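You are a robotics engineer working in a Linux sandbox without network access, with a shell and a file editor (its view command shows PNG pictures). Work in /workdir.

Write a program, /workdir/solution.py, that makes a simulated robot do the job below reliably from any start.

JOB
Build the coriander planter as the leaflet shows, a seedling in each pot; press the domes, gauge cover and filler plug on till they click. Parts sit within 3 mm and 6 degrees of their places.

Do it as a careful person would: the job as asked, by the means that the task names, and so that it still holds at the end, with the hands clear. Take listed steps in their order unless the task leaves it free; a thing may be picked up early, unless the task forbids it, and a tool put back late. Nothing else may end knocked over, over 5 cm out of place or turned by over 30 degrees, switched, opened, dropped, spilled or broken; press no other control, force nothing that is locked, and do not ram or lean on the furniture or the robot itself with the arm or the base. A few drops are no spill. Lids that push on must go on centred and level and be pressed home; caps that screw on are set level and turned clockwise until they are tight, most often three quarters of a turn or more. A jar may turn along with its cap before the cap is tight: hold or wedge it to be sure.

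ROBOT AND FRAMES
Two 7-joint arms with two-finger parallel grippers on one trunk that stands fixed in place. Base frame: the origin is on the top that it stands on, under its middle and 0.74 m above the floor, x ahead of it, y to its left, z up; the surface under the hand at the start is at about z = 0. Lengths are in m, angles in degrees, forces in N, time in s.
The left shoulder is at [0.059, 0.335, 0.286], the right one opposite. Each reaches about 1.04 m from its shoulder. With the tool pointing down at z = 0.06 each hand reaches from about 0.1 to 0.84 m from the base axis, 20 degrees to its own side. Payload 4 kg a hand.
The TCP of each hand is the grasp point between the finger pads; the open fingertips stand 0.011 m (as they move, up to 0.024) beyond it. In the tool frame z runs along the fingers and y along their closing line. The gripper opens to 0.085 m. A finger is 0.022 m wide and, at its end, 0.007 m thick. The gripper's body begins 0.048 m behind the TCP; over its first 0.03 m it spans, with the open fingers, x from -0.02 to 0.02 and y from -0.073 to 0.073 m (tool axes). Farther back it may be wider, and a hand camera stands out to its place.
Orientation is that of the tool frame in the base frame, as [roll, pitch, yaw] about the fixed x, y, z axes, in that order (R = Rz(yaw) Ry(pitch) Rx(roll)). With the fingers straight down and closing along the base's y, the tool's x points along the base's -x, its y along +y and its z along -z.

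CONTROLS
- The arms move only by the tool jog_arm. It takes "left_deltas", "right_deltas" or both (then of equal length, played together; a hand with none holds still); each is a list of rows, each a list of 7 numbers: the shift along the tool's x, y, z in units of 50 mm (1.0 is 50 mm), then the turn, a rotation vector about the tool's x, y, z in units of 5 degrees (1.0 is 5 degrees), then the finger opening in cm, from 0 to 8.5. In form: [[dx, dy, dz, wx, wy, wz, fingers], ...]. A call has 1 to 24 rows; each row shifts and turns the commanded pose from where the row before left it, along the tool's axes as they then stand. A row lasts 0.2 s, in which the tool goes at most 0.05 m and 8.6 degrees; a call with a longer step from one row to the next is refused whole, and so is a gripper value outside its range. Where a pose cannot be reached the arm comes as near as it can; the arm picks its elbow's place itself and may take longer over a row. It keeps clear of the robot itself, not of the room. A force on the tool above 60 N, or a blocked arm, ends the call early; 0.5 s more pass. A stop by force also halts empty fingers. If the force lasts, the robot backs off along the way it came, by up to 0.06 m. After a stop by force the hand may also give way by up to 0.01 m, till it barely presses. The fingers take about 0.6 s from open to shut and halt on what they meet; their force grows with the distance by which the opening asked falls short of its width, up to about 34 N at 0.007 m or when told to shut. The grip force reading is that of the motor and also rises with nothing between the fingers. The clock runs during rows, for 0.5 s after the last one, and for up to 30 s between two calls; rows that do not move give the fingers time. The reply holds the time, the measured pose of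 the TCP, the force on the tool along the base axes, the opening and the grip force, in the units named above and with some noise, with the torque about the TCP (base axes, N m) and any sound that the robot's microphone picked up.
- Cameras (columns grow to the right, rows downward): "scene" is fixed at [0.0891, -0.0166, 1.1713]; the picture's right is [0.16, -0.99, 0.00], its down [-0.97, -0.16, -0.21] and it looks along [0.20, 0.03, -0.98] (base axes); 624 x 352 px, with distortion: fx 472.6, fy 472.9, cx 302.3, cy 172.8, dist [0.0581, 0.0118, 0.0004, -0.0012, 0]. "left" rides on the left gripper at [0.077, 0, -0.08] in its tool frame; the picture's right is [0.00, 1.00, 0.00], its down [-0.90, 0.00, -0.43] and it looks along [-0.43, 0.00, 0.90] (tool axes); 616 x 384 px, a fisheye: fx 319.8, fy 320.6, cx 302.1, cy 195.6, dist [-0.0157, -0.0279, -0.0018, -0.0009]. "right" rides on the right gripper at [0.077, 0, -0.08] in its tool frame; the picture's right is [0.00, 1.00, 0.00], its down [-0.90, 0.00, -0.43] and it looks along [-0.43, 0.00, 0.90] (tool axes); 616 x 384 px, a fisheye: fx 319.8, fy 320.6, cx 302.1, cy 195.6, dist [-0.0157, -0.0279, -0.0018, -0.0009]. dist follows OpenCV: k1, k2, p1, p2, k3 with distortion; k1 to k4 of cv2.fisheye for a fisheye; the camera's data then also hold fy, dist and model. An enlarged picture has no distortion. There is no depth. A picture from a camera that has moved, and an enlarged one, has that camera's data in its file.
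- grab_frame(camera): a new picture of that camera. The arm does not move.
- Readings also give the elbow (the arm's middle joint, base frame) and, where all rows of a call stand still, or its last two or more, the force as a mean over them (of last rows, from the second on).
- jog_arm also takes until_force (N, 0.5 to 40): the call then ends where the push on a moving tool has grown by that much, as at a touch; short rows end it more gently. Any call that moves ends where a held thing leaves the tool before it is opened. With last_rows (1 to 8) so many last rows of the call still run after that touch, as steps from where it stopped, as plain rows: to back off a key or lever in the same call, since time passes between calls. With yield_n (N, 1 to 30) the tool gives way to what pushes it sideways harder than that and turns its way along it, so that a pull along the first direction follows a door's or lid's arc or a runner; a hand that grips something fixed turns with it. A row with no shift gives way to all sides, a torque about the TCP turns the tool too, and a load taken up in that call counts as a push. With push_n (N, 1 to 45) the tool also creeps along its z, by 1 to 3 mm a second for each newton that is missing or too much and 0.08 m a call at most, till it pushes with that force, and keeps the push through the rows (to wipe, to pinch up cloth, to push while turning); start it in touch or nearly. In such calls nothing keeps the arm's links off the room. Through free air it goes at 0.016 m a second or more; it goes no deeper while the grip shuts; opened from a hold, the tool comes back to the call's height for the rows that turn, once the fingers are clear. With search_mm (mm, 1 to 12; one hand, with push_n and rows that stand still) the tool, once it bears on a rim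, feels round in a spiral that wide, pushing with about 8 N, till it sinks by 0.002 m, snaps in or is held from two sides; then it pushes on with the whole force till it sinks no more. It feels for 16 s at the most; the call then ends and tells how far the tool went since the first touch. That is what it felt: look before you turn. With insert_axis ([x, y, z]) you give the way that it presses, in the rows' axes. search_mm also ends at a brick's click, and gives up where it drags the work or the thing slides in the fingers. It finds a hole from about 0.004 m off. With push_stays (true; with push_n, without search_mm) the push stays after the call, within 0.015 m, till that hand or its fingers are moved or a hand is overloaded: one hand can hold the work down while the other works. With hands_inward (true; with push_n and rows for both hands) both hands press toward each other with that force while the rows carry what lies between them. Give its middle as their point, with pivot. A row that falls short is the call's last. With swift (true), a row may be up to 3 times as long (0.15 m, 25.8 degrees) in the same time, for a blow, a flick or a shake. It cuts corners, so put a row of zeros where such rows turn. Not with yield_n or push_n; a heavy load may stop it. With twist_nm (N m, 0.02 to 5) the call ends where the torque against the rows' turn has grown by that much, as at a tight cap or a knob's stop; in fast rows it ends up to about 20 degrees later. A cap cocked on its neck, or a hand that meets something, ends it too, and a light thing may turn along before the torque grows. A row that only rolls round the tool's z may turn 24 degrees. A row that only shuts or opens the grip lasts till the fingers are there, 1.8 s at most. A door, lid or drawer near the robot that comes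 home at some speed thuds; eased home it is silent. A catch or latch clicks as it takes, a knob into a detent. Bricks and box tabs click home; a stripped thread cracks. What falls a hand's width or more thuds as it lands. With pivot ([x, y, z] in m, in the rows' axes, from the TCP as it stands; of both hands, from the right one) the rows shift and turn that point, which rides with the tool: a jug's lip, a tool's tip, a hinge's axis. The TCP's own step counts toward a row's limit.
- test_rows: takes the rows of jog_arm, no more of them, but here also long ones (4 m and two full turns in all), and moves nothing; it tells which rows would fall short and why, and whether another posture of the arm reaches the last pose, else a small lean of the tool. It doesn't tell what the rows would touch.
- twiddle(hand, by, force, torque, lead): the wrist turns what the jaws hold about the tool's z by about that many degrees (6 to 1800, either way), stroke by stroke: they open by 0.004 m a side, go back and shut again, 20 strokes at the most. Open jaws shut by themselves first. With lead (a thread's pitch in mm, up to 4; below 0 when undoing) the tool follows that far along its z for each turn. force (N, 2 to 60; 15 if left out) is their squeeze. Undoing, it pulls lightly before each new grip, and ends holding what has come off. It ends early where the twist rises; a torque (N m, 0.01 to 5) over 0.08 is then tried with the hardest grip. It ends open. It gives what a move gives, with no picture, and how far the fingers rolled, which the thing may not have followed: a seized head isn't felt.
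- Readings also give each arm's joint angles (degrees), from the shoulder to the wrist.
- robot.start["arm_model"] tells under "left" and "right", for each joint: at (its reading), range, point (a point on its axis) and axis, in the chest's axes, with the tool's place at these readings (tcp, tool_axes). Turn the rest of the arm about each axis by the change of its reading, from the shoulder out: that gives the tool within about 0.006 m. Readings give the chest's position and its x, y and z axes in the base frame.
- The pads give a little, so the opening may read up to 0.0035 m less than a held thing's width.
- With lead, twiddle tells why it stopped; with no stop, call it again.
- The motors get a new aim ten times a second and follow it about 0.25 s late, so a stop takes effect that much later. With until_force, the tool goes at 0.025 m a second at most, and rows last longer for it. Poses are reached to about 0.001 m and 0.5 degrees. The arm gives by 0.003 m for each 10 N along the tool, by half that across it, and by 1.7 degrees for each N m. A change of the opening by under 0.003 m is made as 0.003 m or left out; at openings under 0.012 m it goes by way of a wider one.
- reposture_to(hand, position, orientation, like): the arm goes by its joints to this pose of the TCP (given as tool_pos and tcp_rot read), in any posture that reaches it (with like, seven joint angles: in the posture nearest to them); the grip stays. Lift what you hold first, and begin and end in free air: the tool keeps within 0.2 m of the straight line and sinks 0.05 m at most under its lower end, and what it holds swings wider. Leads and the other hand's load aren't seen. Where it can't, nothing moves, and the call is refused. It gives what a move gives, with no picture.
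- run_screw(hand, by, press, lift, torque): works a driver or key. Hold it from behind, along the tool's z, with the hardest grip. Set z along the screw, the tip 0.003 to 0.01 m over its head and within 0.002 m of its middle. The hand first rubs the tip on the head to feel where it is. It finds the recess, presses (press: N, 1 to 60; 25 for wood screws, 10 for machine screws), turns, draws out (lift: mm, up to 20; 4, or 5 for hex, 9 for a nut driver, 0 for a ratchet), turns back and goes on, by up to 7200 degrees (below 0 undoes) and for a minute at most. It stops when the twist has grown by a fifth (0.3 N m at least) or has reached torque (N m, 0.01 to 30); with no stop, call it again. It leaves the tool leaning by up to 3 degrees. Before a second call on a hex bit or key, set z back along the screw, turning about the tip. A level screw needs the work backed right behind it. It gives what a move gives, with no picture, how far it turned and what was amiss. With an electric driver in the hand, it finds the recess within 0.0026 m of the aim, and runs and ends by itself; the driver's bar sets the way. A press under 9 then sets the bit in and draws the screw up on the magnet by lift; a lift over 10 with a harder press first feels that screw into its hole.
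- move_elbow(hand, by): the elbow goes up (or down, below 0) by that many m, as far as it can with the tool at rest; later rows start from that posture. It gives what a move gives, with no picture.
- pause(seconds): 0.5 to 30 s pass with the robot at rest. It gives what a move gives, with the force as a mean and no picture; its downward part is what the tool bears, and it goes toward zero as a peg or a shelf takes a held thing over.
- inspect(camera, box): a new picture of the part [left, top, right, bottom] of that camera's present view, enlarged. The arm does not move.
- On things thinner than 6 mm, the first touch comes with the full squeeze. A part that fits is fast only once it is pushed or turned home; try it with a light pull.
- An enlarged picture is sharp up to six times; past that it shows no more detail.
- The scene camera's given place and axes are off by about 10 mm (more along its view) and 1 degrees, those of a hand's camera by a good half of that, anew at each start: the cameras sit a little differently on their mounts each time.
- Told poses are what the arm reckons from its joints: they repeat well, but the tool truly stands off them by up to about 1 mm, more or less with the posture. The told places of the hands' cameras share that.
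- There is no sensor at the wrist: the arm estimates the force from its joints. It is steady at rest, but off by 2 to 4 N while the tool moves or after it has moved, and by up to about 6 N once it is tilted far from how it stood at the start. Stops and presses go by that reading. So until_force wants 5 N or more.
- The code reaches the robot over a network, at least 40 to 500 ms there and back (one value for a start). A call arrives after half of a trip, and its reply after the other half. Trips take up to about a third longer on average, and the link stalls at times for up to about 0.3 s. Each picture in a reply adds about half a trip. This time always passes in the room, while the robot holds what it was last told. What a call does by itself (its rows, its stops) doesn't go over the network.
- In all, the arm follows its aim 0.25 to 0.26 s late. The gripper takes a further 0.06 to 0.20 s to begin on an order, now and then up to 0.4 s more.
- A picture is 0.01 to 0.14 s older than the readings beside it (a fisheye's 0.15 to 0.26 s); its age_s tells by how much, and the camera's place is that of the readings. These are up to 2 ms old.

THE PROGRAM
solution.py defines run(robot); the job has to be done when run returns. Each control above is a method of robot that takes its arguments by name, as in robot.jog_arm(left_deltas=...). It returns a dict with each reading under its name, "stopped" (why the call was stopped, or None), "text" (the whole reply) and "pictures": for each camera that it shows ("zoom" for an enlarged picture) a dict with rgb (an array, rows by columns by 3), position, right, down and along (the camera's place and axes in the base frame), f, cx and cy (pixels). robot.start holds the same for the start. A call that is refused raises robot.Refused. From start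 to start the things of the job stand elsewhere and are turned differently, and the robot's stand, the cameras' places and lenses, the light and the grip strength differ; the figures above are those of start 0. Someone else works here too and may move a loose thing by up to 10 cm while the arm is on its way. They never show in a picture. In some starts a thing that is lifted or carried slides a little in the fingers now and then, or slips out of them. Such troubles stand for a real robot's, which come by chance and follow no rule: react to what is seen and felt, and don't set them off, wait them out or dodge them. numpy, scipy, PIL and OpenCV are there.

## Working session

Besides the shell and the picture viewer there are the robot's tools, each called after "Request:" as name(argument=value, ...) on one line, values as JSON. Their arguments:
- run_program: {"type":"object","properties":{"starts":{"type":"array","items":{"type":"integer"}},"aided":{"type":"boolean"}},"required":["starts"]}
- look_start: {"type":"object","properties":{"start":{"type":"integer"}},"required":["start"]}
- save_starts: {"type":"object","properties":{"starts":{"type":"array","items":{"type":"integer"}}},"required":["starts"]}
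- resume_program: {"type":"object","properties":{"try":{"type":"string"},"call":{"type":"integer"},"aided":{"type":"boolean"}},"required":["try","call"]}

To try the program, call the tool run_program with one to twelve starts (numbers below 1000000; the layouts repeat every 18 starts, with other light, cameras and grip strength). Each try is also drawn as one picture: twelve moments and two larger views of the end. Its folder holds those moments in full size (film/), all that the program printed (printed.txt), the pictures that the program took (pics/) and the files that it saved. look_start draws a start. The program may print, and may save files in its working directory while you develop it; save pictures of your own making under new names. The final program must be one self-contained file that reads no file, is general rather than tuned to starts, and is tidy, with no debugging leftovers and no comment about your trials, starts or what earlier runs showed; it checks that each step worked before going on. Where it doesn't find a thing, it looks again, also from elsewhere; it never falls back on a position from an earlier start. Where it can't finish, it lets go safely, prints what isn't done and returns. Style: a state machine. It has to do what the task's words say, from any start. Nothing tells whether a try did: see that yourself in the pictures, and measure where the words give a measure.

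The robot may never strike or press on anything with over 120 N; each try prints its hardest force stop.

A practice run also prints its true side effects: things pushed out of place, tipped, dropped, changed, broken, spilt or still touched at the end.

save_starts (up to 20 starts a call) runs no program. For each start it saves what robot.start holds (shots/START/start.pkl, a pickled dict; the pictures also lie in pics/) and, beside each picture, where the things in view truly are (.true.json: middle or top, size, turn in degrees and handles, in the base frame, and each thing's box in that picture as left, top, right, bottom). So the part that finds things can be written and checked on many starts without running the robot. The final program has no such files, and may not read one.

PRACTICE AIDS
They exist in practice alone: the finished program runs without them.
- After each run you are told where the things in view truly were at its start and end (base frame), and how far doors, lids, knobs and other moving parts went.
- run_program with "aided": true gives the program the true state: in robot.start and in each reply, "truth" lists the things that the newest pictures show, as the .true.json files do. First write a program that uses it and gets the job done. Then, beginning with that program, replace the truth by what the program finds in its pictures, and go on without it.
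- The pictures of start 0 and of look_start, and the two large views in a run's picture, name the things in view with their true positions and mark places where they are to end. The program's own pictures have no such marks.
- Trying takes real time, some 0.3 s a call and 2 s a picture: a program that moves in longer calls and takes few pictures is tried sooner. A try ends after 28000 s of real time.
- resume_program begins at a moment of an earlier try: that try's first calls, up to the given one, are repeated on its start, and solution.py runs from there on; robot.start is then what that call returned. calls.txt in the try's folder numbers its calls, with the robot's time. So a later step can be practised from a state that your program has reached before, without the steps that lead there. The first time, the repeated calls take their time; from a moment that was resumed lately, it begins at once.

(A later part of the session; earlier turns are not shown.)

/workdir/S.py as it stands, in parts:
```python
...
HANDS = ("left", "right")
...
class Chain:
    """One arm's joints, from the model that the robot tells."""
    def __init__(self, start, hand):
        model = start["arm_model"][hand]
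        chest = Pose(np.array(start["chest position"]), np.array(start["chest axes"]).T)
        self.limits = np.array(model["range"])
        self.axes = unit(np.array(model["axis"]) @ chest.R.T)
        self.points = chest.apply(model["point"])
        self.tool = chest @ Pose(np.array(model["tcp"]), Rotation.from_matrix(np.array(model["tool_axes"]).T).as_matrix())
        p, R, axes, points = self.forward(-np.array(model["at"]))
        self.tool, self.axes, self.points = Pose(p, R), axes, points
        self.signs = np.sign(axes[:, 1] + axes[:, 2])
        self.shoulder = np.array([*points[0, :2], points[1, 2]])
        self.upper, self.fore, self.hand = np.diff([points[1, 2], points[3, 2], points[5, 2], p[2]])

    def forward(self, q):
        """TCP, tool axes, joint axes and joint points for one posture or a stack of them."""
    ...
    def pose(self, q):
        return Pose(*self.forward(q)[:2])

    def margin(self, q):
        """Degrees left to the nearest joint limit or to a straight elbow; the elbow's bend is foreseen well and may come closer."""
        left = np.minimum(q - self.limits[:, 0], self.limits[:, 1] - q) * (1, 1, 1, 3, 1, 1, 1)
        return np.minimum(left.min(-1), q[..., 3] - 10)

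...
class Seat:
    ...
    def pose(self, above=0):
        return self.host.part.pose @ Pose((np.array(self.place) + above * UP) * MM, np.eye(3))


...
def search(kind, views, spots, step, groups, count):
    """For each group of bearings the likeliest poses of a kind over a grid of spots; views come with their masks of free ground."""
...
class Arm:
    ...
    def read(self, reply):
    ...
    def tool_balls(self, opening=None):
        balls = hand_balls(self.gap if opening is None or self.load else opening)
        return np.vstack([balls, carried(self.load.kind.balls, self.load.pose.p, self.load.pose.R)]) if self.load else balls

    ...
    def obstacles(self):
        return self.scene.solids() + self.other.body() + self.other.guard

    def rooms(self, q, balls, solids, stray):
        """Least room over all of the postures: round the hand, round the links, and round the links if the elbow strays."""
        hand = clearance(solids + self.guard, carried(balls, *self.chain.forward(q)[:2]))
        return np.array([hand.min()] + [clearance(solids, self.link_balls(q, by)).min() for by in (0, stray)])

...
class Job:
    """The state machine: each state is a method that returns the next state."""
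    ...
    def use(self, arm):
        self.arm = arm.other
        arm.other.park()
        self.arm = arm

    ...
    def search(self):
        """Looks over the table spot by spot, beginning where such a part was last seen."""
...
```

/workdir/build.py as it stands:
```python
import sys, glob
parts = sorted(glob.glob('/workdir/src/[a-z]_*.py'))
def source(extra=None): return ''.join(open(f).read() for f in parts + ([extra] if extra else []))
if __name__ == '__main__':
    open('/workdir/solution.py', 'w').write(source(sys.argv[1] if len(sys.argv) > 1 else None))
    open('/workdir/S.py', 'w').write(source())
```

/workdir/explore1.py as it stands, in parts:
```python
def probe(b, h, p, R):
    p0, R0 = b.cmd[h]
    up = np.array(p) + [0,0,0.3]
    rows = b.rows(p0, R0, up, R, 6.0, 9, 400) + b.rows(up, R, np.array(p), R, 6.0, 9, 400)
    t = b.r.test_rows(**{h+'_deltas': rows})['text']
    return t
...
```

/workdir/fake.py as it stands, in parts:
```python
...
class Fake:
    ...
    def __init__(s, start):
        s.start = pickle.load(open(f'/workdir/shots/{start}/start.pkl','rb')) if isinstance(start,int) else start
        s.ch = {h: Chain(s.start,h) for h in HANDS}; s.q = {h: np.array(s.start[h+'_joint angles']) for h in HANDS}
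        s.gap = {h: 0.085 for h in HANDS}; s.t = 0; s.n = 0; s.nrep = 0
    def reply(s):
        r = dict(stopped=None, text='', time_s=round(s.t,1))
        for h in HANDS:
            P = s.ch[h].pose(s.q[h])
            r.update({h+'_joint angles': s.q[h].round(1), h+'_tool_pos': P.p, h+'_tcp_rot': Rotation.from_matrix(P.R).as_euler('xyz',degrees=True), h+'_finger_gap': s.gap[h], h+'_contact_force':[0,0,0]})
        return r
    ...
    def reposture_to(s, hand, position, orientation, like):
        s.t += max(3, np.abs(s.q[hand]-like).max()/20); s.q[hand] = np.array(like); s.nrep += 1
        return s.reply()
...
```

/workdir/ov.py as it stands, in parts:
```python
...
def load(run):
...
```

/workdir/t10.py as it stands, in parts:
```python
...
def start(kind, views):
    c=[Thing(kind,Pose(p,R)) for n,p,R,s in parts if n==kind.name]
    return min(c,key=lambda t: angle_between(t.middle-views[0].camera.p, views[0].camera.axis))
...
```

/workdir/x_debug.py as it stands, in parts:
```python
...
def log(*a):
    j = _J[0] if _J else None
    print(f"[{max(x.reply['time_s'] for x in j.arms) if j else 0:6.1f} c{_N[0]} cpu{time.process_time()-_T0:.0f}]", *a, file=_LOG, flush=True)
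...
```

```bash
cd /workdir && cat > t65.py <<'EOF'
import re, glob, ast, pickle, numpy as np
from S import *
np.set_printoptions(linewidth=200, suppress=True)
for f in sorted(glob.glob('runs/02[0123]*/log.txt')):
    L=[l for l in open(f) if 'REFUSED reposture' in l]
    if not L: continue
    try: start=pickle.load(open(f.replace('log.txt','start.pkl'),'rb'))
    except: continue
    ch=[Chain(start,h) for h in HANDS]
    for l in L:
        if '} [[' not in l: continue
        d=ast.literal_eval(l[l.index('{'):l.index('}')+1]); qs=np.array(ast.literal_eval(l[l.index('} [[')+2:])); like=np.array(d['like'])
        k=int(np.argmin([np.linalg.norm(c.pose(like).p-d['position']) for c in ch])); c=ch[k]; q=qs[k]
        line=np.linspace(q,like,30); p,R,_,pts=c.forward(line)
        dev=np.linalg.norm(p-np.linspace(p[0],p[-1],30),axis=1).max(); sink=min(p[0,2],p[-1,2])-p[:,2].min()
        tilt=np.degrees(np.arccos(-R[:,2,2]))
        print(f[5:-8], re.search(r' c\d+',l).group(), HANDS[k][0], q.round().astype(int), like.round().astype(int), f'dev {dev:.2f} sink {sink:.2f} tilt {tilt[0]:.0f} {tilt.max():.0f} {tilt[-1]:.0f} marg {c.margin(line).min():.0f}', p[0].round(2), p[-1].round(2))
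EOF
timeout 100 python3 t65.py
```

```text
020_start55  c373 l [  95    9  -34  135   26   68 -134] [ -32  -29 -148  132   16   62 -110] dev 0.05 sink 0.00 tilt 34 48 48 marg 27 [0.09 0.18 0.2 ] [0.08 0.19 0.16]
020_start58  c319 r [  58   28   36   85  163  -73 -132] [  4  20 -22 100  90  -7 -71] dev 0.11 sink 0.00 tilt 0 63 63 marg 12 [ 0.45 -0.05  0.25] [ 0.66 -0.02  0.4 ]
020_start58  c320 r [  33   24    9   93  125  -40 -100] [  4  20 -22 100  90  -7 -71] dev 0.03 sink 0.00 tilt 45 63 63 marg 50 [0.55 0.08 0.31] [ 0.66 -0.02  0.4 ]
020_start58  c322 r [  4  20 -22 100  89  -7 -70] [-54  10 -85 116  12  63  -6] dev 0.12 sink 0.00 tilt 63 63 0 marg 54 [ 0.66 -0.02  0.4 ] [ 0.32 -0.22  0.25]
020_start58  c322 r [  4  20 -22 100  89  -7 -70] [-25  15 -54 108  50  28 -38] dev 0.04 sink 0.00 tilt 63 63 43 marg 86 [ 0.66 -0.02  0.4 ] [ 0.59 -0.18  0.33]
020_start58  c556 r [-110  -20 -111  111  -46   57 -100] [-11   6 -56 110 -68   1 -28] dev 0.07 sink 0.00 tilt 22 66 66 marg 60 [ 0.44 -0.11  0.25] [0.49 0.07 0.46]
020_start58  c558 r [-13   6 -57 110 -63   1 -33] [ 87  33   0 110 -90 -55  43] dev 0.05 sink 0.00 tilt 66 66 63 marg 62 [0.49 0.07 0.46] [0.34 0.18 0.25]
020_start58  c558 r [-13   6 -57 110 -63   1 -33] [ 37  20 -28 110 -77 -27   5] dev 0.02 sink 0.00 tilt 66 66 59 marg 90 [0.49 0.07 0.46] [0.46 0.16 0.34]
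020_start58  c619 r [ 107  -29  124   93 -155  -71   66] [  65    0   35   92 -154  -72   44] dev 0.08 sink 0.00 tilt 0 30 30 marg 20 [ 0.43 -0.57  0.25] [ 0.48 -0.24  0.43]
020_start60  c115 r [123 -25 144  90  15  70  34] [ 99  11  63 112 -11  64 -17] dev 0.12 sink 0.00 tilt 0 12 0 marg 31 [ 0.45 -0.56  0.25] [ 0.29 -0.09  0.25]
020_start60  c116 r [109  -9  99 101   5  67   6] [ 99  11  63 112 -11  64 -17] dev 0.03 sink 0.00 tilt 12 12 0 marg 50 [ 0.45 -0.28  0.33] [ 0.29 -0.09  0.25]
020_start60  c475 l [ -6  18 -43 123  17  46 163] [-49  -9 -86 105  84 -12  95] dev 0.14 sink 0.00 tilt 0 75 75 marg 12 [0.33 0.18 0.16] [ 0.45 -0.12  0.54]
020_start60  c476 l [-27   4 -63 114  49  16 130] [-49  -9 -86 105  84 -12  95] dev 0.04 sink 0.00 tilt 54 75 75 marg 45 [0.52 0.07 0.39] [ 0.45 -0.12  0.54]
020_start60  c478 l [-49 -10 -86 105  84 -13  95] [ -91  -36 -130   88  151  -70   26] dev 0.12 sink 0.00 tilt 75 75 0 marg 24 [ 0.45 -0.12  0.54] [ 0.29 -0.09  0.2 ]
020_start60  c478 l [-49 -10 -86 105  84 -13  95] [ -70  -23 -108   96  118  -41   60] dev 0.04 sink 0.00 tilt 75 75 49 marg 57 [ 0.45 -0.12  0.54] [ 0.32 -0.22  0.39]
020_start60  c503 l [-134  -46 -115  127  155  -86   35] [-67  -9 -60 125 126 -68   3] dev 0.04 sink 0.00 tilt 50 50 41 marg 20 [0.15 0.26 0.16] [0.33 0.12 0.31]
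020_start60  c641 r [ 48   0  31 120 -75  -7   6] [  5  17   0 117 -61  52 -62] dev 0.04 sink 0.00 tilt 62 62 45 marg 65 [ 0.6  -0.2   0.41] [ 0.45 -0.08  0.25]
020_start60  c641 r [ 48   0  31 120 -75  -7   6] [ 27   9  16 118 -68  22 -28] dev 0.01 sink 0.00 tilt 62 62 47 marg 76 [ 0.6  -0.2   0.41] [ 0.55 -0.12  0.3 ]
020_start61  c351 r [ -62  -27 -105   71   -7   73   73] [-13  16 -59 124  18  49  48] dev 0.09 sink 0.00 tilt 34 34 0 marg 44 [0.31 0.13 0.45] [ 0.29 -0.16  0.18]
020_start61  c462 r [-52  -4 -65 118  59   4 116] [-69 -17 -93 105 105 -34  74] dev 0.07 sink 0.00 tilt 62 71 59 marg 59 [ 0.58 -0.21  0.42] [0.45 0.1  0.45]
020_start61  c542 r [-34  35 -36 139  34  52   9] [  -3   38   24  102   28   91 -144] dev 0.04 sink 0.00 tilt 33 63 63 marg 18 [ 0.16 -0.4   0.08] [ 0.24 -0.57  0.25]
020_start63  c208 r [ 10  29  11 137  92  21  61] [ 78   1  78 131  99 -14  14] dev 0.04 sink 0.00 tilt 30 48 48 marg 24 [ 0.42 -0.45  0.08] [ 0.53 -0.24  0.29]
020_start63  c209 r [ 41  14  41 134  93   5  40] [ 78   1  78 131  99 -14  14] dev 0.01 sink 0.00 tilt 38 48 48 marg 33 [ 0.51 -0.36  0.19] [ 0.53 -0.24  0.29]
020_start63  c211 r [ 75   1  74 131  99 -13  13] [151 -29 150 125 106 -51 -36] dev 0.05 sink 0.00 tilt 48 63 63 marg 24 [ 0.52 -0.24  0.29] [ 0.45 -0.07  0.25]
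020_start64  c95 r [ 12 -64 124 141  18  39 114] [ 39 -21  80 131  28  54  -9] dev 0.04 sink 0.00 tilt 55 55 3 marg 11 [ 0.14 -0.47  0.09] [ 0.19 -0.55  0.2 ]
020_start64  c361 l [  94    7   51  134   -8   42 -151] [ -95  -24 -145  106  -17   55 -133] dev 0.11 sink 0.00 tilt 0 18 0 marg 24 [0.23 0.14 0.16] [ 0.24 -0.03  0.18]
020_start64  c567 l [-120  -62 -120  131  -36   79 -151] [-51 -14 -60 113 -44  77 -12] dev 0.06 sink 0.00 tilt 52 52 30 marg 24 [0.11 0.25 0.08] [0.28 0.07 0.34]
021_start56  c547 r [ -59  -24 -110   70  -10   82   32] [-21  12 -81 115  14  64   8] dev 0.05 sink 0.00 tilt 22 22 0 marg 35 [0.23 0.12 0.44] [ 0.24 -0.11  0.25]
021_start62  c681 r [ 16  23  68 120 -77  29 -54] [  47   32    0  112 -135  -87   28] dev 0.14 sink 0.02 tilt 40 63 63 marg 30 [ 0.5  -0.63  0.25] [ 0.39 -0.3   0.25]
021_start62  c681 r [ 16  23  68 120 -77  29 -54] [  31   27   34  116 -106  -29  -13] dev 0.04 sink 0.00 tilt 40 53 53 marg 69 [ 0.5  -0.63  0.25] [ 0.59 -0.48  0.24]
021_start62  c752 r [-29  24  -3 123 136 -55 -39] [-68  -9 -67 120  83  -2   4] dev 0.07 sink 0.00 tilt 38 64 64 marg 39 [ 0.4  -0.3   0.16] [ 0.58 -0.3   0.43]
021_start62  c753 r [-49   8 -35 122 109 -28 -17] [-68  -9 -67 120  83  -2   4] dev 0.02 sink 0.00 tilt 51 64 64 marg 66 [ 0.55 -0.31  0.32] [ 0.58 -0.3   0.43]
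021_start62  c755 r [-70 -10 -68 120  85  -4   2] [-109  -45 -135  116   26   54   51] dev 0.09 sink 0.00 tilt 64 65 55 marg 40 [ 0.58 -0.3   0.43] [ 0.39 -0.31  0.16]
021_start66  c585 r [-73 -13 -64 109  30  11  -7] [ -1  26   0 124  96 -62 -34] dev 0.14 sink 0.00 tilt 69 74 63 marg 55 [ 0.59 -0.39  0.51] [ 0.45 -0.06  0.25]
021_start66  c585 r [-73 -13 -64 109  30  11  -7] [-37   7 -32 117  63 -26 -20] dev 0.04 sink 0.00 tilt 69 74 73 marg 85 [ 0.59 -0.39  0.51] [ 0.64 -0.27  0.45]
021_start66  c606 r [  56   28   32   84  165  -72 -122] [ 58  26  17  85  84  -3 -33] dev 0.11 sink 0.00 tilt 0 70 70 marg 10 [ 0.45 -0.05  0.25] [0.59 0.22 0.45]
021_start66  c607 r [ 57  27  25  85 125 -38 -78] [ 58  26  17  85  84  -3 -33] dev 0.03 sink 0.00 tilt 47 70 70 marg 50 [0.51 0.19 0.34] [0.59 0.22 0.45]
021_start66  c609 r [ 58  26  16  85  86  -2 -34] [60 24  0 86  0 69 60] dev 0.12 sink 0.00 tilt 70 70 0 marg 48 [0.59 0.22 0.45] [0.29 0.08 0.25]
021_start66  c609 r [ 58  26  16  85  86  -2 -34] [59 25  8 86 43 34 13] dev 0.04 sink 0.00 tilt 70 70 50 marg 75 [0.59 0.22 0.45] [0.56 0.13 0.35]
021_start67  c226 l [ 69  76 -33  21   1  52  26] [ 33  43   0  90 -63  47 -67] dev 0.04 sink 0.01 tilt 45 45 45 marg 11 [ 0.17 -0.56  0.16] [ 0.45 -0.17  0.16]
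021_start68  c219 l [ 138  -47  125   63 -143  -86 -133] [  83   -8   38   75 -148  -80  -80] dev 0.12 sink 0.00 tilt 0 40 40 marg 27 [0.61 0.48 0.25] [0.47 0.17 0.58]
021_start68  c221 l [  79   -8   35   75 -150  -79  -79] [  25   32  -56   88 -153  -74  -24] dev 0.06 sink 0.00 tilt 40 40 0 marg 22 [0.47 0.17 0.58] [ 0.29 -0.06  0.25]
021_start68  c344 r [  58   29   33   83  164  -72 -105] [ 49  18  17  97  84  -7 -30] dev 0.11 sink 0.00 tilt 0 67 67 marg 11 [ 0.45 -0.04  0.25] [0.62 0.09 0.44]
021_start68  c345 r [ 53  23  24  90 125 -39 -68] [ 49  18  17  97  84  -7 -30] dev 0.03 sink 0.00 tilt 46 67 67 marg 50 [0.52 0.14 0.34] [0.62 0.09 0.44]
021_start68  c347 r [ 49  18  17  96  87  -7 -32] [ 39   7   0 111   0  63  51] dev 0.13 sink 0.00 tilt 66 66 0 marg 54 [0.62 0.09 0.43] [ 0.31 -0.12  0.25]
021_start68  c347 r [ 49  18  17  96  87  -7 -32] [ 44  12   9 103  43  28   9] dev 0.04 sink 0.00 tilt 66 66 47 marg 86 [0.62 0.09 0.43] [ 0.58 -0.07  0.35]
021_start69  c287 r [ 100    8  132   57  156  -70 -136] [ 91  13  91  67 107 -30 -93] dev 0.05 sink 0.00 tilt 60 95 95 marg 19 [ 0.55 -0.42  0.74] [ 0.62 -0.03  0.84]
021_start71  c140 r [ -97  -20 -107  129   35   52 -116] [  1  17   0 118  74  29  76] dev 0.07 sink 0.00 tilt 46 46 45 marg 48 [ 0.33 -0.42  0.25] [ 0.57 -0.46  0.25]
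021_start71  c221 r [ 43  22  50 119 120 -42   9] [ 49  20  49 121  76  11  31] dev 0.05 sink 0.00 tilt 27 50 50 marg 55 [ 0.51 -0.2   0.19] [ 0.6  -0.37  0.27]
021_start71  c503 l [114 -27  91 112  29  70 122] [59 22  0 90  0 68 61] dev 0.12 sink 0.00 tilt 0 17 0 marg 47 [0.39 0.33 0.25] [ 0.29 -0.06  0.25]
022_start100  c302 r [ 62   0  92 122  39  12 -41] [ 31  12  59 126  65 -13 -32] dev 0.03 sink 0.00 tilt 49 55 52 marg 58 [ 0.49 -0.61  0.33] [ 0.57 -0.51  0.3 ]
022_start100  c384 r [ 100    8  131   57  157  -70 -136] [ 93  15  89  63 108 -29 -88] dev 0.05 sink 0.00 tilt 60 97 97 marg 18 [ 0.55 -0.42  0.74] [0.6  0.02 0.86]
022_start77  c482 l [ 82  -2 115 117   2  62 146] [59 22  0 90  0 68 61] dev 0.14 sink 0.00 tilt 0 11 0 marg 29 [0.31 0.49 0.25] [ 0.29 -0.06  0.25]
022_start77  c482 l [ 82  -2 115 117   2  62 146] [ 70  10  58 103   1  65 103] dev 0.04 sink 0.00 tilt 0 11 11 marg 29 [0.31 0.49 0.25] [0.43 0.24 0.3 ]
022_start77  c615 r [ 20  25  51 132 -70  61 -94] [ 88  -8 103 130  10   8 -55] dev 0.07 sink 0.00 tilt 36 41 41 marg 40 [ 0.43 -0.26  0.16] [ 0.51 -0.44  0.26]
022_start77  c616 r [ 52   8  75 131 -29  34 -76] [ 88  -8 103 130  10   8 -55] dev 0.02 sink 0.00 tilt 18 41 41 marg 43 [ 0.41 -0.38  0.19] [ 0.51 -0.44  0.26]
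022_start77  c731 r [  50   22   33   93  168  -69 -124] [ 55  23  17  90  86  -1 -34] dev 0.10 sink 0.00 tilt 0 68 68 marg 8 [ 0.45 -0.13  0.25] [0.61 0.16 0.44]
022_start77  c732 r [ 52  22  24  91 128 -35 -80] [ 55  23  17  90  86  -1 -34] dev 0.03 sink 0.00 tilt 46 68 68 marg 48 [0.54 0.12 0.34] [0.61 0.16 0.44]
022_start77  c734 r [ 55  23  17  90  94  -1 -42] [61 24  0 86  0 70 60] dev 0.13 sink 0.00 tilt 68 69 0 marg 47 [0.61 0.16 0.44] [0.29 0.08 0.25]
022_start77  c734 r [ 55  23  17  90  94  -1 -42] [58 24  9 88 47 34  9] dev 0.04 sink 0.00 tilt 68 69 51 marg 78 [0.61 0.16 0.44] [0.57 0.1  0.36]
022_start78  c348 l [ 90  26  57 110  59 -16 -72] [ 93  32  52  85 154 -76   6] dev 0.14 sink 0.00 tilt 61 61 0 marg 21 [ 0.52 -0.13  0.34] [ 0.29 -0.09  0.25]
022_start78  c348 l [ 90  26  57 110  59 -16 -72] [ 91  29  55  97 107 -46 -33] dev 0.04 sink 0.00 tilt 61 61 44 marg 68 [ 0.52 -0.13  0.34] [ 0.35 -0.24  0.31]
022_start78  c650 r [-90 -23 -84 105 -31   7  62] [-25   4 -28 111 -70 -21  54] dev 0.10 sink 0.00 tilt 71 82 73 marg 85 [ 0.64 -0.26  0.5 ] [ 0.65 -0.41  0.48]
022_start83  c413 r [ -54   -9 -118  116  -25   45   82] [102  33   0  81  25  87  46] dev 0.09 sink 0.00 tilt 20 32 32 marg 30 [0.12 0.06 0.25] [0.1  0.1  0.25]
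022_start83  c787 r [  68   38   49   74  152  -81 -115] [ 59  25  25  89  79 -11 -54] dev 0.11 sink 0.00 tilt 0 69 69 marg 23 [0.45 0.03 0.25] [0.61 0.18 0.44]
022_start83  c788 r [ 63  31  35  81 117 -45 -85] [ 59  25  25  89  79 -11 -54] dev 0.03 sink 0.00 tilt 47 69 69 marg 58 [0.51 0.21 0.34] [0.61 0.18 0.44]
022_start83  c790 r [ 60  25  27  90  76 -12 -52] [ 49  10   0 106   0  63  11] dev 0.13 sink 0.00 tilt 69 69 0 marg 54 [0.61 0.18 0.44] [ 0.29 -0.06  0.25]
022_start83  c790 r [ 60  25  27  90  76 -12 -52] [ 55  18  13  98  38  26 -21] dev 0.04 sink 0.00 tilt 69 69 48 marg 80 [0.61 0.18 0.44] [0.57 0.03 0.35]
022_start84  c333 l [138 -12 118 133  16  43  28] [ 48  14   0 116   0  49  -3] dev 0.07 sink 0.00 tilt 0 11 0 marg 37 [0.31 0.26 0.16] [0.29 0.08 0.18]
022_start84  c333 l [138 -12 118 133  16  43  28] [ 93   1  59 124   8  46  12] dev 0.02 sink 0.00 tilt 0 11 11 marg 37 [0.31 0.26 0.16] [0.34 0.17 0.22]
022_start84  c644 r [  36   22   -2  104 -137  -66   87] [ -51   -1  -71  111 -112   -1   23] dev 0.06 sink 0.00 tilt 38 69 69 marg 38 [ 0.49 -0.24  0.25] [ 0.59 -0.13  0.48]
022_start84  c645 r [  -8   10  -36  107 -126  -34   56] [ -51   -1  -71  111 -112   -1   23] dev 0.02 sink 0.00 tilt 46 69 69 marg 49 [ 0.59 -0.21  0.35] [ 0.59 -0.13  0.48]
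022_start84  c647 r [ -43   -1  -63  111 -116   -2   27] [-145  -26 -145  119  -85   67  -46] dev 0.08 sink 0.00 tilt 69 72 55 marg 30 [ 0.59 -0.13  0.48] [ 0.45 -0.    0.25]
022_start84  c647 r [ -43   -1  -63  111 -116   -2   27] [ -94  -13 -104  115 -100   33  -10] dev 0.04 sink 0.00 tilt 69 72 65 marg 59 [ 0.59 -0.13  0.48] [ 0.55 -0.02  0.42]
022_start84  c729 r [  58   28   35   86  164  -72 -129] [ 57  22  18  91  84  -5 -64] dev 0.11 sink 0.00 tilt 0 68 68 marg 12 [ 0.45 -0.06  0.25] [0.59 0.17 0.43]
022_start84  c730 r [ 56  25  26  88 124 -39 -97] [ 57  22  18  91  84  -5 -64] dev 0.03 sink 0.00 tilt 46 68 68 marg 51 [0.51 0.17 0.34] [0.59 0.17 0.43]
022_start84  c732 r [ 53  22  14  91  85  -4 -64] [55 17  0 98  0 66  5] dev 0.12 sink 0.00 tilt 68 68 0 marg 51 [0.59 0.17 0.44] [0.29 0.01 0.25]
022_start84  c732 r [ 53  22  14  91  85  -4 -64] [ 54  19   7  94  42  31 -30] dev 0.03 sink 0.00 tilt 68 68 47 marg 81 [0.59 0.17 0.44] [0.55 0.06 0.35]
022_start85  c226 l [ 70  76 -27  18  -6  54  27] [ 33  43   0  91 -64  47 -67] dev 0.04 sink 0.00 tilt 45 45 45 marg 8 [ 0.17 -0.56  0.16] [ 0.45 -0.17  0.16]
022_start85  c356 r [ 35  31 -27 105  60  18  15] [ 11  27   0 123  87 -56 -35] dev 0.05 sink 0.00 tilt 37 63 63 marg 61 [0.42 0.16 0.19] [0.45 0.01 0.25]
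022_start85  c376 r [  62   34   36   75  160  -77 -120] [  7  28 -29  96  94  -8 -61] dev 0.11 sink 0.01 tilt 0 62 62 marg 15 [0.45 0.02 0.25] [0.63 0.07 0.36]
022_start85  c378 r [  8  27 -27  96  96  -9 -63] [ -53   21 -100  119   23   67    3] dev 0.11 sink 0.00 tilt 62 62 0 marg 50 [0.63 0.07 0.36] [ 0.29 -0.21  0.25]
022_start85  c378 r [  8  27 -27  96  96  -9 -63] [-22  24 -63 107  59  29 -30] dev 0.04 sink 0.00 tilt 62 62 42 marg 79 [0.63 0.07 0.36] [ 0.57 -0.09  0.3 ]
022_start86  c652 r [ -89   12 -106   54 -149  -71  -75] [-108   -4 -123   79  -76  -17  -50] dev 0.11 sink 0.00 tilt 60 105 103 marg 26 [ 0.55 -0.42  0.74] [ 0.65 -0.22  0.82]
022_start86  c653 r [ -92    5 -110   66 -110  -46  -63] [-108   -4 -123   79  -76  -17  -50] dev 0.04 sink 0.00 tilt 91 105 103 marg 52 [ 0.6  -0.4   0.85] [ 0.65 -0.22  0.82]
023_start103  c243 l [ 69  77 -36  18   4  54  26] [ 33  43   0  90 -63  47 -67] dev 0.04 sink 0.00 tilt 45 45 45 marg 8 [ 0.16 -0.56  0.16] [ 0.45 -0.17  0.16]
023_start103  c524 l [ -16  -54 -132  139   -1   38 -110] [ 48  14  52 119 -40  79 -38] dev 0.14 sink 0.00 tilt 51 51 35 marg 18 [0.1  0.19 0.08] [0.3  0.15 0.25]
023_start106  c764 r [-33  12 -85 122 -26  56 136] [-136  -23 -143  112  -73   58  116] dev 0.07 sink 0.00 tilt 34 44 44 marg 32 [ 0.13 -0.03  0.27] [0.45 0.01 0.25]
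023_start118  c106 r [  5 -15  93 130 -39  58 126] [ -4  32  57 119 -92  76 131] dev 0.05 sink 0.00 tilt 47 55 55 marg 41 [ 0.25 -0.57  0.29] [ 0.56 -0.5   0.25]
023_start118  c335 r [-37  16   2 107 -16  84 -56] [-31  33 -27 115 -50  67 139] dev 0.03 sink 0.02 tilt 30 63 63 marg 33 [ 0.31 -0.42  0.25] [ 0.39 -0.13  0.25]
023_start118  c509 l [115 -15 109 112  16  64 -95] [ 108   11   59  110  -11   64 -134] dev 0.06 sink 0.00 tilt 0 5 0 marg 41 [0.39 0.35 0.25] [0.24 0.04 0.25]
023_start90  c526 r [-10  24 -65  64  -9  76  54] [ -98  -18 -134  111  -16   57   61] dev 0.10 sink 0.00 tilt 42 42 0 marg 41 [0.39 0.07 0.52] [ 0.29 -0.06  0.2 ]
023_start91  c601 r [  73   44   24   50  102  -46 -102] [ 65  31  13  73  52   7 -51] dev 0.08 sink 0.00 tilt 69 84 73 marg 40 [0.29 0.5  0.46] [0.55 0.32 0.48]
023_start91  c602 r [ 69  38  19  61  78 -19 -78] [ 65  31  13  73  52   7 -51] dev 0.02 sink 0.00 tilt 83 84 73 marg 51 [0.44 0.45 0.54] [0.55 0.32 0.48]
023_start91  c744 l [ 59  53 -38  83  67  61  73] [ 26  29   0 117  76 -48 -37] dev 0.08 sink 0.00 tilt 27 63 63 marg 56 [ 0.3  -0.24  0.1 ] [ 0.45 -0.11  0.25]
023_start91  c745 l [ 43  41 -17 100  69   5  20] [ 26  29   0 117  76 -48 -37] dev 0.02 sink 0.00 tilt 39 63 63 marg 69 [ 0.42 -0.22  0.13] [ 0.45 -0.11  0.25]
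023_start93  c700 r [-154  -18 -166  125   19   13  144] [-72  11 -83 126  48 -23  64] dev 0.06 sink 0.00 tilt 27 74 74 marg 9 [ 0.5  -0.23  0.16] [ 0.56 -0.15  0.43]
023_start93  c700 r [-154  -18 -166  125   19   13  144] [-113   -3 -125  126   34   -5  104] dev 0.01 sink 0.00 tilt 27 57 57 marg 9 [ 0.5  -0.23  0.16] [ 0.55 -0.19  0.35]
023_start93  c770 r [  56   27   34   87  165  -72 -116] [ 55  22  17  92  83  -3 -56] dev 0.11 sink 0.00 tilt 0 67 67 marg 10 [ 0.45 -0.07  0.25] [0.6  0.16 0.44]
023_start93  c771 r [ 55  24  25  89 124 -37 -86] [ 55  22  17  92  83  -3 -56] dev 0.03 sink 0.00 tilt 47 67 67 marg 51 [0.52 0.16 0.34] [0.6  0.16 0.44]
023_start93  c773 r [ 54  22  15  92  85  -2 -58] [55 17  0 97  0 66  4] dev 0.11 sink 0.00 tilt 67 67 0 marg 51 [0.6  0.16 0.44] [0.29 0.01 0.25]
023_start93  c773 r [ 54  22  15  92  85  -2 -58] [ 55  19   7  94  42  32 -27] dev 0.03 sink 0.00 tilt 67 67 47 marg 82 [0.6  0.16 0.44] [0.56 0.06 0.35]
023_start94  c532 l [-128  -25 -123  112  -69   69  -62] [ -34    0  -62  107 -100   -1   -4] dev 0.09 sink 0.00 tilt 40 74 72 marg 47 [0.45 0.05 0.25] [0.58 0.06 0.52]
023_start94  c533 l [-81 -13 -91 110 -85  35 -33] [ -34    0  -62  107 -100   -1   -4] dev 0.04 sink 0.00 tilt 63 74 72 marg 75 [0.53 0.   0.45] [0.58 0.06 0.52]
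023_start94  c535 l [-38   1 -66 107 -94  -1 -10] [  60   26    0  103 -132  -70   55] dev 0.07 sink 0.00 tilt 72 72 45 marg 43 [0.58 0.06 0.52] [0.44 0.1  0.25]
023_start94  c535 l [-38   1 -66 107 -94  -1 -10] [  11   13  -33  105 -113  -35   23] dev 0.03 sink 0.00 tilt 72 72 51 marg 62 [0.58 0.06 0.52] [0.58 0.08 0.37]
023_start94  c643 r [-60  -4 -49 112  85  -5   7] [-123  -27 -148  104   31   70   58] dev 0.10 sink 0.00 tilt 71 72 45 marg 27 [ 0.62 -0.39  0.5 ] [ 0.43 -0.29  0.25]
023_start94  c643 r [-60  -4 -49 112  85  -5   7] [-91 -16 -99 108  58  33  33] dev 0.03 sink 0.00 tilt 71 72 65 marg 76 [ 0.62 -0.39  0.5 ] [ 0.58 -0.35  0.45]
```

```bash
cd /workdir && cp solution.py tmp/solution_023.py && cat > x_probe2.py <<'EOF'

import pickle
def run(robot):
    st = pickle.loads(bytes.fromhex(START))
    ch = Chain(st, 'left')
    q0 = np.array(robot.start['left_joint angles']); print('q0', q0)
    goal = np.array([59.845, 25.912, 0.017, 102.567, -132.053, -69.766, 55.296])
    half = (q0+goal)/2; quarter = (q0+half)/2
    for q in (quarter, half):
        pose = ch.pose(q)
        try:
            r = robot.reposture_to(hand='left', position=pose.p.tolist(), orientation=Rotation.from_matrix(pose.R).as_euler('xyz', degrees=True).tolist(), like=q.tolist())
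            print(q.round(1), pose.p.round(3)); print(r['text'])
        except robot.Refused as e: print('refused', e)
        r = robot.pause(seconds=2); print(r['left_contact_force'], r['left_joint angles'], r['left_tool_pos'])
        robot.grab_frame(camera='scene'); robot.grab_frame(camera='left')
EOF
python3 - <<'EOF'
import pickle,json
st=pickle.load(open('/workdir/runs/023_start94/start.pkl','rb'))
d={k:st[k] for k in ('arm_model','chest position','chest axes')}
d=json.loads(json.dumps(d,default=lambda a:a.tolist()))
open('/workdir/x_probe2.py','a').write(f"\nSTART='{pickle.dumps(d).hex()}'\n")
print(d['arm_model']['left']['range'])
EOF
python3 build.py x_probe2.py; sed -n 530,538p runs/023_start94/calls.txt
```

```text
[[-175.0, 175.0], [-126.0, 126.0], [-175.0, 175.0], [2.0, 145.0], [-175.0, 175.0], [-117.0, 117.0], [-175.0, 175.0]]
530 1134.2 s jog_arm
531 1136.1 s jog_arm
532 1140.6 s jog_arm
533 1143.7 s reposture_to
534 1145.7 s reposture_to
535 1147.7 s reposture_to
536 1149.4 s reposture_to
537 1150.5 s reposture_to
538 1151.9 s jog_arm
```

Request:
resume_program(try="023_start94", call=535)

```text
start 94: the program ran to its end; ended at 1159 s after 8 calls; force stops 0; side effects: planter plant1 is still touched; picture: runs/024_start94/film.png
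truly, at the start (base frame, m): planter deck middle [0.455, -0.085, 0.028], turned -90.0 degrees; clay wick middle [0.305, -0.441, 0.03], turned 28.0 degrees; plant pot middle [0.422, 0.297, 0.038], turned 111.0 degrees; coriander seedling middle [0.339, 0.165, 0.059], turned 173.0 degrees; clay wick middle [0.203, -0.257, 0.03], turned 8.0 degrees; plant pot middle [0.146, 0.369, 0.023], turned -179.0 degrees; coriander seedling middle [0.125, 0.023, 0.018], turned 95.0 degrees; clay wick middle [0.377, -0.134, 0.03], turned 166.0 degrees; plant pot middle [0.331, 0.322, 0.038], turned -56.0 degrees; coriander seedling middle [0.504, 0.351, 0.047], turned -10.0 degrees; clay wick middle [0.295, -0.277, 0.03], turned 30.0 degrees; plant pot middle [0.406, 0.184, 0.038], turned -2.0 degrees; coriander seedling middle [0.512, 0.217, 0.059], turned -146.0 degrees; gauge float middle [0.27, -0.47, 0.067], turned -90.0 degrees; plant dome middle [0.188, -0.459, 0.038], turned 80.0 degrees; plant dome middle [0.318, -0.335, 0.051], turned -90.0 degrees
truly, at the end (base frame, m): planter deck middle [0.29, -0.084, 0.09], turned -90.0 degrees; plant pot middle [0.292, -0.025, 0.077], turned 55.0 degrees; coriander seedling middle [0.291, -0.027, 0.102], turned 130.0 degrees; plant pot middle [0.29, -0.156, 0.077], turned -85.0 degrees; coriander seedling middle [0.591, 0.08, 0.36], turned 5.0 degrees; plant pot middle [0.291, -0.091, 0.077], turned 173.0 degrees; coriander seedling middle [0.289, 0.041, 0.102], turned -80.0 degrees; plant pot middle [0.29, 0.042, 0.077], turned -47.0 degrees; coriander seedling middle [0.29, -0.092, 0.102], turned 172.0 degrees; gauge float middle [0.315, -0.22, 0.073], turned -33.0 degrees; plant dome middle [0.392, -0.315, 0.038],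 turned -19.0 degrees; plant dome middle [0.484, -0.335, 0.051], turned -90.0 degrees; gauge cover middle [0.315, -0.22, 0.113], turned 153.0 degrees; filler plug middle [0.267, -0.221, 0.09], turned -179.0 degrees; coriander planter leaflet middle [0.649, -0.085, 0.133], turned -90.0 degrees
q0 [-37.6  -0.2 -64.4 107.1 -97.    0.3  -7. ]
[ -13.2    6.3  -48.3  106.  -105.8  -17.2    8.6] [0.597 0.076 0.465]
time_s: 1149.8
left_tool_pos: [0.597, 0.0749, 0.464]
left_tcp_rot: [115.3, 4.8, 73.6]
left_contact_force: [-1.0, -1.0, 0.7]
left_torque: [0.27, 0.1, 0.09]
left_finger_gap: 0.0333
left_gripper_force: 30.3
left_joint angles: [-13.7, 6.5, -49.2, 106.2, -103.7, -17.7, 6.4]
left_elbow: [0.1, 0.3479, 0.704]
right_tool_pos: [0.5527, -0.4165, 0.7391]
right_tcp_rot: [138.9, -48.5, 39.3]
right_contact_force: [-0.8, 0.1, 1.1]
right_torque: [-0.02, -0.02, 0.25]
right_finger_gap: 0.0563
right_gripper_force: 0.0
right_joint angles: [89.4, 11.1, 127.9, 57.6, 148.9, -71.6, -132.0]
right_elbow: [0.0769, -0.245, 0.6982]
chest position: [-0.0, 0.0, 0.2858]
chest axes: [[1.0, 0.0, 0.0], [0.0, 1.0, 0.0], [0.0, 0.0, 1.0]]
[-1.3, -1.1, 1.0] [-13.7, 6.6, -49.2, 106.2, -103.8, -17.7, 6.5] [0.5971, 0.0751, 0.4637]
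[  11.1   12.9  -32.2  104.8 -114.5  -34.7   24.1] [0.582 0.079 0.368]
time_s: 1155.8
left_tool_pos: [0.5813, 0.0789, 0.3681]
left_tcp_rot: [129.6, -10.4, 74.0]
left_contact_force: [-0.6, -1.7, -0.8]
left_torque: [0.26, -0.12, -0.12]
left_finger_gap: 0.0333
left_gripper_force: 30.0
left_joint angles: [11.0, 12.8, -32.4, 104.9, -114.3, -34.9, 24.0]
left_elbow: [0.1499, 0.3191, 0.697]
right_tool_pos: [0.5527, -0.4165, 0.7391]
right_tcp_rot: [138.9, -48.5, 39.3]
right_contact_force: [-0.7, 0.2, 1.1]
right_torque: [-0.03, 0.0, 0.25]
right_finger_gap: 0.0563
right_gripper_force: 0.0
right_joint angles: [89.4, 11.1, 127.9, 57.6, 148.9, -71.6, -132.0]
right_elbow: [0.0769, -0.245, 0.6982]
chest position: [-0.0, 0.0, 0.2858]
chest axes: [[1.0, 0.0, 0.0], [0.0, 1.0, 0.0], [0.0, 0.0, 1.0]]
[-0.7, -1.7, -0.8] [11.0, 12.8, -32.4, 105.0, -114.2, -34.9, 23.9] [0.5813, 0.0788, 0.3678]
```

```bash
cd /workdir && cat > x_probe3.py <<'EOF'

import pickle
def run(robot):
    job = Job(robot); arm = job.arms[0]; job.use(arm)
    rng = np.random.default_rng(int(abs(robot.start['left_tool_pos'][0])*1e4)); ch = arm.chain; out = []
    solids = arm.obstacles(); balls = arm.tool_balls()
    def ok(q):
        line = np.linspace(arm.q, q, 20); p, R, _, pts = ch.forward(line)
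        if ch.margin(q) < 12 or pts[:, 3, 2].min() < 0.55 or p[-1, 0] < 0.2 or p[-1, 2] > 0.65 or R[-1, 2, 2] > 0.2: return False
        if p[:, 2].min() < min(p[0, 2], p[-1, 2]) - 0.02 or np.linalg.norm(p - np.linspace(p[0], p[-1], 20), axis=1).max() > 0.15: return False
        return (arm.rooms(line, balls, solids, 0.03) > 0.03).all()
    for n in range(260):
        kind = rng.choice(['w_pure', 'w_mixed', 's_pure', 's_mixed', 'plain', 'plain', 'big', 'to_w', 'to_s'])
        for _ in range(300):
            q = arm.q.copy(); s6, s2 = np.sign(q[5]) or 1, np.sign(q[1]) or 1
            d = rng.uniform(-1, 1, 7) * (40, 15, 40, 25, 60, 25, 70)
            if kind == 'w_pure': q[5] = -s6 * rng.uniform(15, 45)
            if kind == 'w_mixed': q += d; q[5] = -s6 * rng.uniform(15, 45); q[1] = s2 * max(s2 * q[1], 12)
            if kind == 's_pure': q[1] = -s2 * rng.uniform(10, 25); q[3] += d[3]
            if kind == 's_mixed': q += d; q[1] = -s2 * rng.uniform(10, 25); q[5] = s6 * max(s6 * q[5], 18)
            if kind in ('plain', 'big', 'to_w', 'to_s'):
                q += d * (2.2 if kind == 'big' else 1); q[1] = s2 * max(s2 * q[1], 12); q[5] = s6 * max(s6 * q[5], 18)
                if kind == 'to_w': q[5] = s6 * rng.uniform(15, 28)
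                if kind == 'to_s': q[1] = s2 * rng.uniform(10, 15)
            if ok(q): break
        else: continue
        pose, q0, t0 = ch.pose(q), arm.q.copy(), arm.reply['time_s']
        try:
            arm.read(robot.reposture_to(hand='left', position=pose.p.tolist(), orientation=Rotation.from_matrix(pose.R).as_euler('xyz', degrees=True).tolist(), like=q.tolist()))
            out.append((str(kind), q0, q, arm.q.copy(), arm.reply['stopped'], arm.reply['time_s'] - t0))
        except robot.Refused as e: out.append((str(kind), q0, q, None, str(e), 0))
        pickle.dump(out, open('probe.pkl', 'wb'))
    print(len(out))
EOF
python3 build.py x_probe3.py
```

```text
(no output)
```

Request:
run_program(starts=[0,1], aided=true)

```text
start 0: the program ran to its end; ended at 888 s after 251 calls; force stops 0; side effects: none; picture: runs/025_start0/film.png
truly, at the start (base frame, m): planter deck middle [0.439, 0.048, 0.028], turned 98.0 degrees; clay wick middle [0.226, -0.239, 0.03], turned 12.0 degrees; plant pot middle [0.194, 0.265, 0.038], turned -1.0 degrees; coriander seedling middle [0.378, 0.454, 0.047], turned -69.0 degrees; clay wick middle [0.329, -0.269, 0.03], turned 135.0 degrees; plant pot middle [0.309, 0.496, 0.023], turned 143.0 degrees; coriander seedling middle [0.322, 0.309, 0.059], turned -42.0 degrees; clay wick middle [0.371, -0.239, 0.03], turned -15.0 degrees; plant pot middle [0.478, 0.295, 0.038], turned -30.0 degrees; coriander seedling middle [0.21, 0.356, 0.059], turned -150.0 degrees; clay wick middle [0.425, -0.226, 0.03], turned 179.0 degrees; plant pot middle [0.471, 0.493, 0.023], turned -179.0 degrees; coriander seedling middle [0.386, 0.341, 0.059], turned 99.0 degrees; gauge float middle [0.27, -0.37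, 0.067], turned -90.0 degrees; plant dome middle [0.212, -0.425, 0.033], turned 35.0 degrees; plant dome middle [0.197, -0.299, 0.038], turned -167.0 degrees
truly, at the end (base frame, m): planter deck middle [0.439, 0.048, 0.028], turned 98.0 degrees; clay wick middle [0.226, -0.239, 0.03], turned 12.0 degrees; plant pot middle [0.194, 0.265, 0.038], turned -1.0 degrees; coriander seedling middle [0.378, 0.454, 0.047], turned -69.0 degrees; clay wick middle [0.329, -0.269, 0.03], turned 135.0 degrees; plant pot middle [0.309, 0.496, 0.023], turned 143.0 degrees; coriander seedling middle [0.322, 0.309, 0.059], turned -42.0 degrees; clay wick middle [0.371, -0.239, 0.03], turned -15.0 degrees; plant pot middle [0.478, 0.295, 0.038], turned -30.0 degrees; coriander seedling middle [0.21, 0.356, 0.059], turned -150.0 degrees; clay wick middle [0.425, -0.226, 0.03], turned 179.0 degrees; plant pot middle [0.471, 0.493, 0.023], turned -179.0 degrees; coriander seedling middle [0.386, 0.341, 0.059], turned 99.0 degrees; gauge float middle [0.27, -0.37, 0.067], turned -90.0 degrees; plant dome middle [0.212, -0.425, 0.033], turned 35.0 degrees; plant dome middle [0.197, -0.299, 0.038], turned -167.0 degrees
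250

start 1: the program ran to its end; ended at 871 s after 248 calls; force stops 0; side effects: none; picture: runs/025_start1/film.png
truly, at the start (base frame, m): planter deck middle [0.418, 0.062, 0.028], turned -89.0 degrees; clay wick middle [0.179, -0.342, 0.018], turned 144.0 degrees; plant pot middle [0.144, 0.215, 0.023], turned -89.0 degrees; coriander seedling middle [0.238, 0.306, 0.059], turned -148.0 degrees; clay wick middle [0.226, -0.38, 0.03], turned 32.0 degrees; plant pot middle [0.496, 0.396, 0.038], turned 92.0 degrees; coriander seedling middle [0.286, 0.507, 0.018], turned 12.0 degrees; clay wick middle [0.308, -0.333, 0.03], turned 159.0 degrees; plant pot middle [0.17, 0.328, 0.026], turned 177.0 degrees; coriander seedling middle [0.518, 0.307, 0.059], turned -39.0 degrees; clay wick middle [0.372, -0.291, 0.03], turned 0.0 degrees; plant pot middle [0.439, 0.3, 0.038], turned -32.0 degrees; coriander seedling middle [0.366, 0.419, 0.059], turned 4.0 degrees; gauge float middle [0.27, -0.37, 0.067], turned -90.0 degrees; plant dome middle [0.216, -0.212, 0.038], turned -141.0 degrees; plant dome middle [0.313, -0.244, 0.038], turned -105.0 degrees
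truly, at the end (base frame, m): planter deck middle [0.418, 0.062, 0.028], turned -89.0 degrees; clay wick middle [0.179, -0.342, 0.018], turned 144.0 degrees; plant pot middle [0.144, 0.215, 0.023], turned -89.0 degrees; coriander seedling middle [0.238, 0.306, 0.059], turned -148.0 degrees; clay wick middle [0.226, -0.38, 0.03], turned 32.0 degrees; plant pot middle [0.496, 0.396, 0.038], turned 92.0 degrees; coriander seedling middle [0.286, 0.507, 0.018], turned 12.0 degrees; clay wick middle [0.308, -0.333, 0.03], turned 159.0 degrees; plant pot middle [0.17, 0.328, 0.026], turned 177.0 degrees; coriander seedling middle [0.518, 0.307, 0.059], turned -39.0 degrees; clay wick middle [0.372, -0.291, 0.03], turned 0.0 degrees; plant pot middle [0.439, 0.3, 0.038], turned -32.0 degrees; coriander seedling middle [0.366, 0.419, 0.059], turned 4.0 degrees; gauge float middle [0.27, -0.37, 0.067], turned -90.0 degrees; plant dome middle [0.216, -0.212, 0.038], turned -141.0 degrees; plant dome middle [0.313, -0.244, 0.038], turned -105.0 degrees
247
```

```bash
cd /workdir && cat > t66.py <<'EOF'
import pickle, numpy as np, glob, collections
np.set_printoptions(linewidth=200, suppress=True)
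D=sum([pickle.load(open(f,'rb')) for f in glob.glob('runs/025*/probe.pkl')],[])
for k in sorted({d[0] for d in D}):
    X=[d for d in D if d[0]==k]; acc=[d for d in X if d[3] is not None]; e=np.array([np.abs(d[3]-d[2]).max() for d in acc])
    print(k,len(X),'refused',len(X)-len(acc),'off>5',(e>5).sum(),'off>15',(e>15).sum(),'stopped',sum(bool(d[4]) for d in acc))
for d in D:
    if d[3] is None or np.abs(d[3]-d[2]).max()>8: print(d[0],d[1].round().astype(int),d[2].round().astype(int),None if d[3] is None else d[3].round().astype(int), round(d[5],1))
EOF
python3 t66.py | head -100
```

```text
big 57 refused 0 off>5 6 off>15 0 stopped 0
plain 110 refused 1 off>5 7 off>15 0 stopped 0
s_mixed 67 refused 0 off>5 2 off>15 0 stopped 0
s_pure 60 refused 0 off>5 0 off>15 0 stopped 0
to_s 57 refused 0 off>5 6 off>15 0 stopped 0
to_w 53 refused 0 off>5 3 off>15 0 stopped 0
w_mixed 52 refused 3 off>5 1 off>15 0 stopped 0
w_pure 41 refused 0 off>5 2 off>15 0 stopped 0
plain [ 58 -32 118 139 -52  73 131] [ 40 -47 135 133 -33  90  78] None 0
to_s [ -86  -20 -118  109    1  -18   81] [ -79  -12 -155  125  -37  -33  100] [ -71  -13 -146  125  -34  -32   96] 2.7
w_mixed [ -65   46 -141  122 -136  -61   20] [ -76   49 -116  135  -77   43   49] None 0
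to_s [ -65   46 -141  122 -136  -61   20] [-104   14 -135  134 -154  -60   70] [ -96   16 -130  134 -152  -62   66] 3.5
w_mixed [  5 -16  48 114   9  48  41] [-30 -28  37 137  11 -29 -10] None 0
w_mixed [ 33 -18  78 104  39  30  22] [ -3 -23  41 127  71 -45  -9] None 0
big [ 95  40  70 111  28  28 -32] [ 115   12   75  131  141   18 -116] [ 110    9   68  131  133   20 -107] 6.4
```

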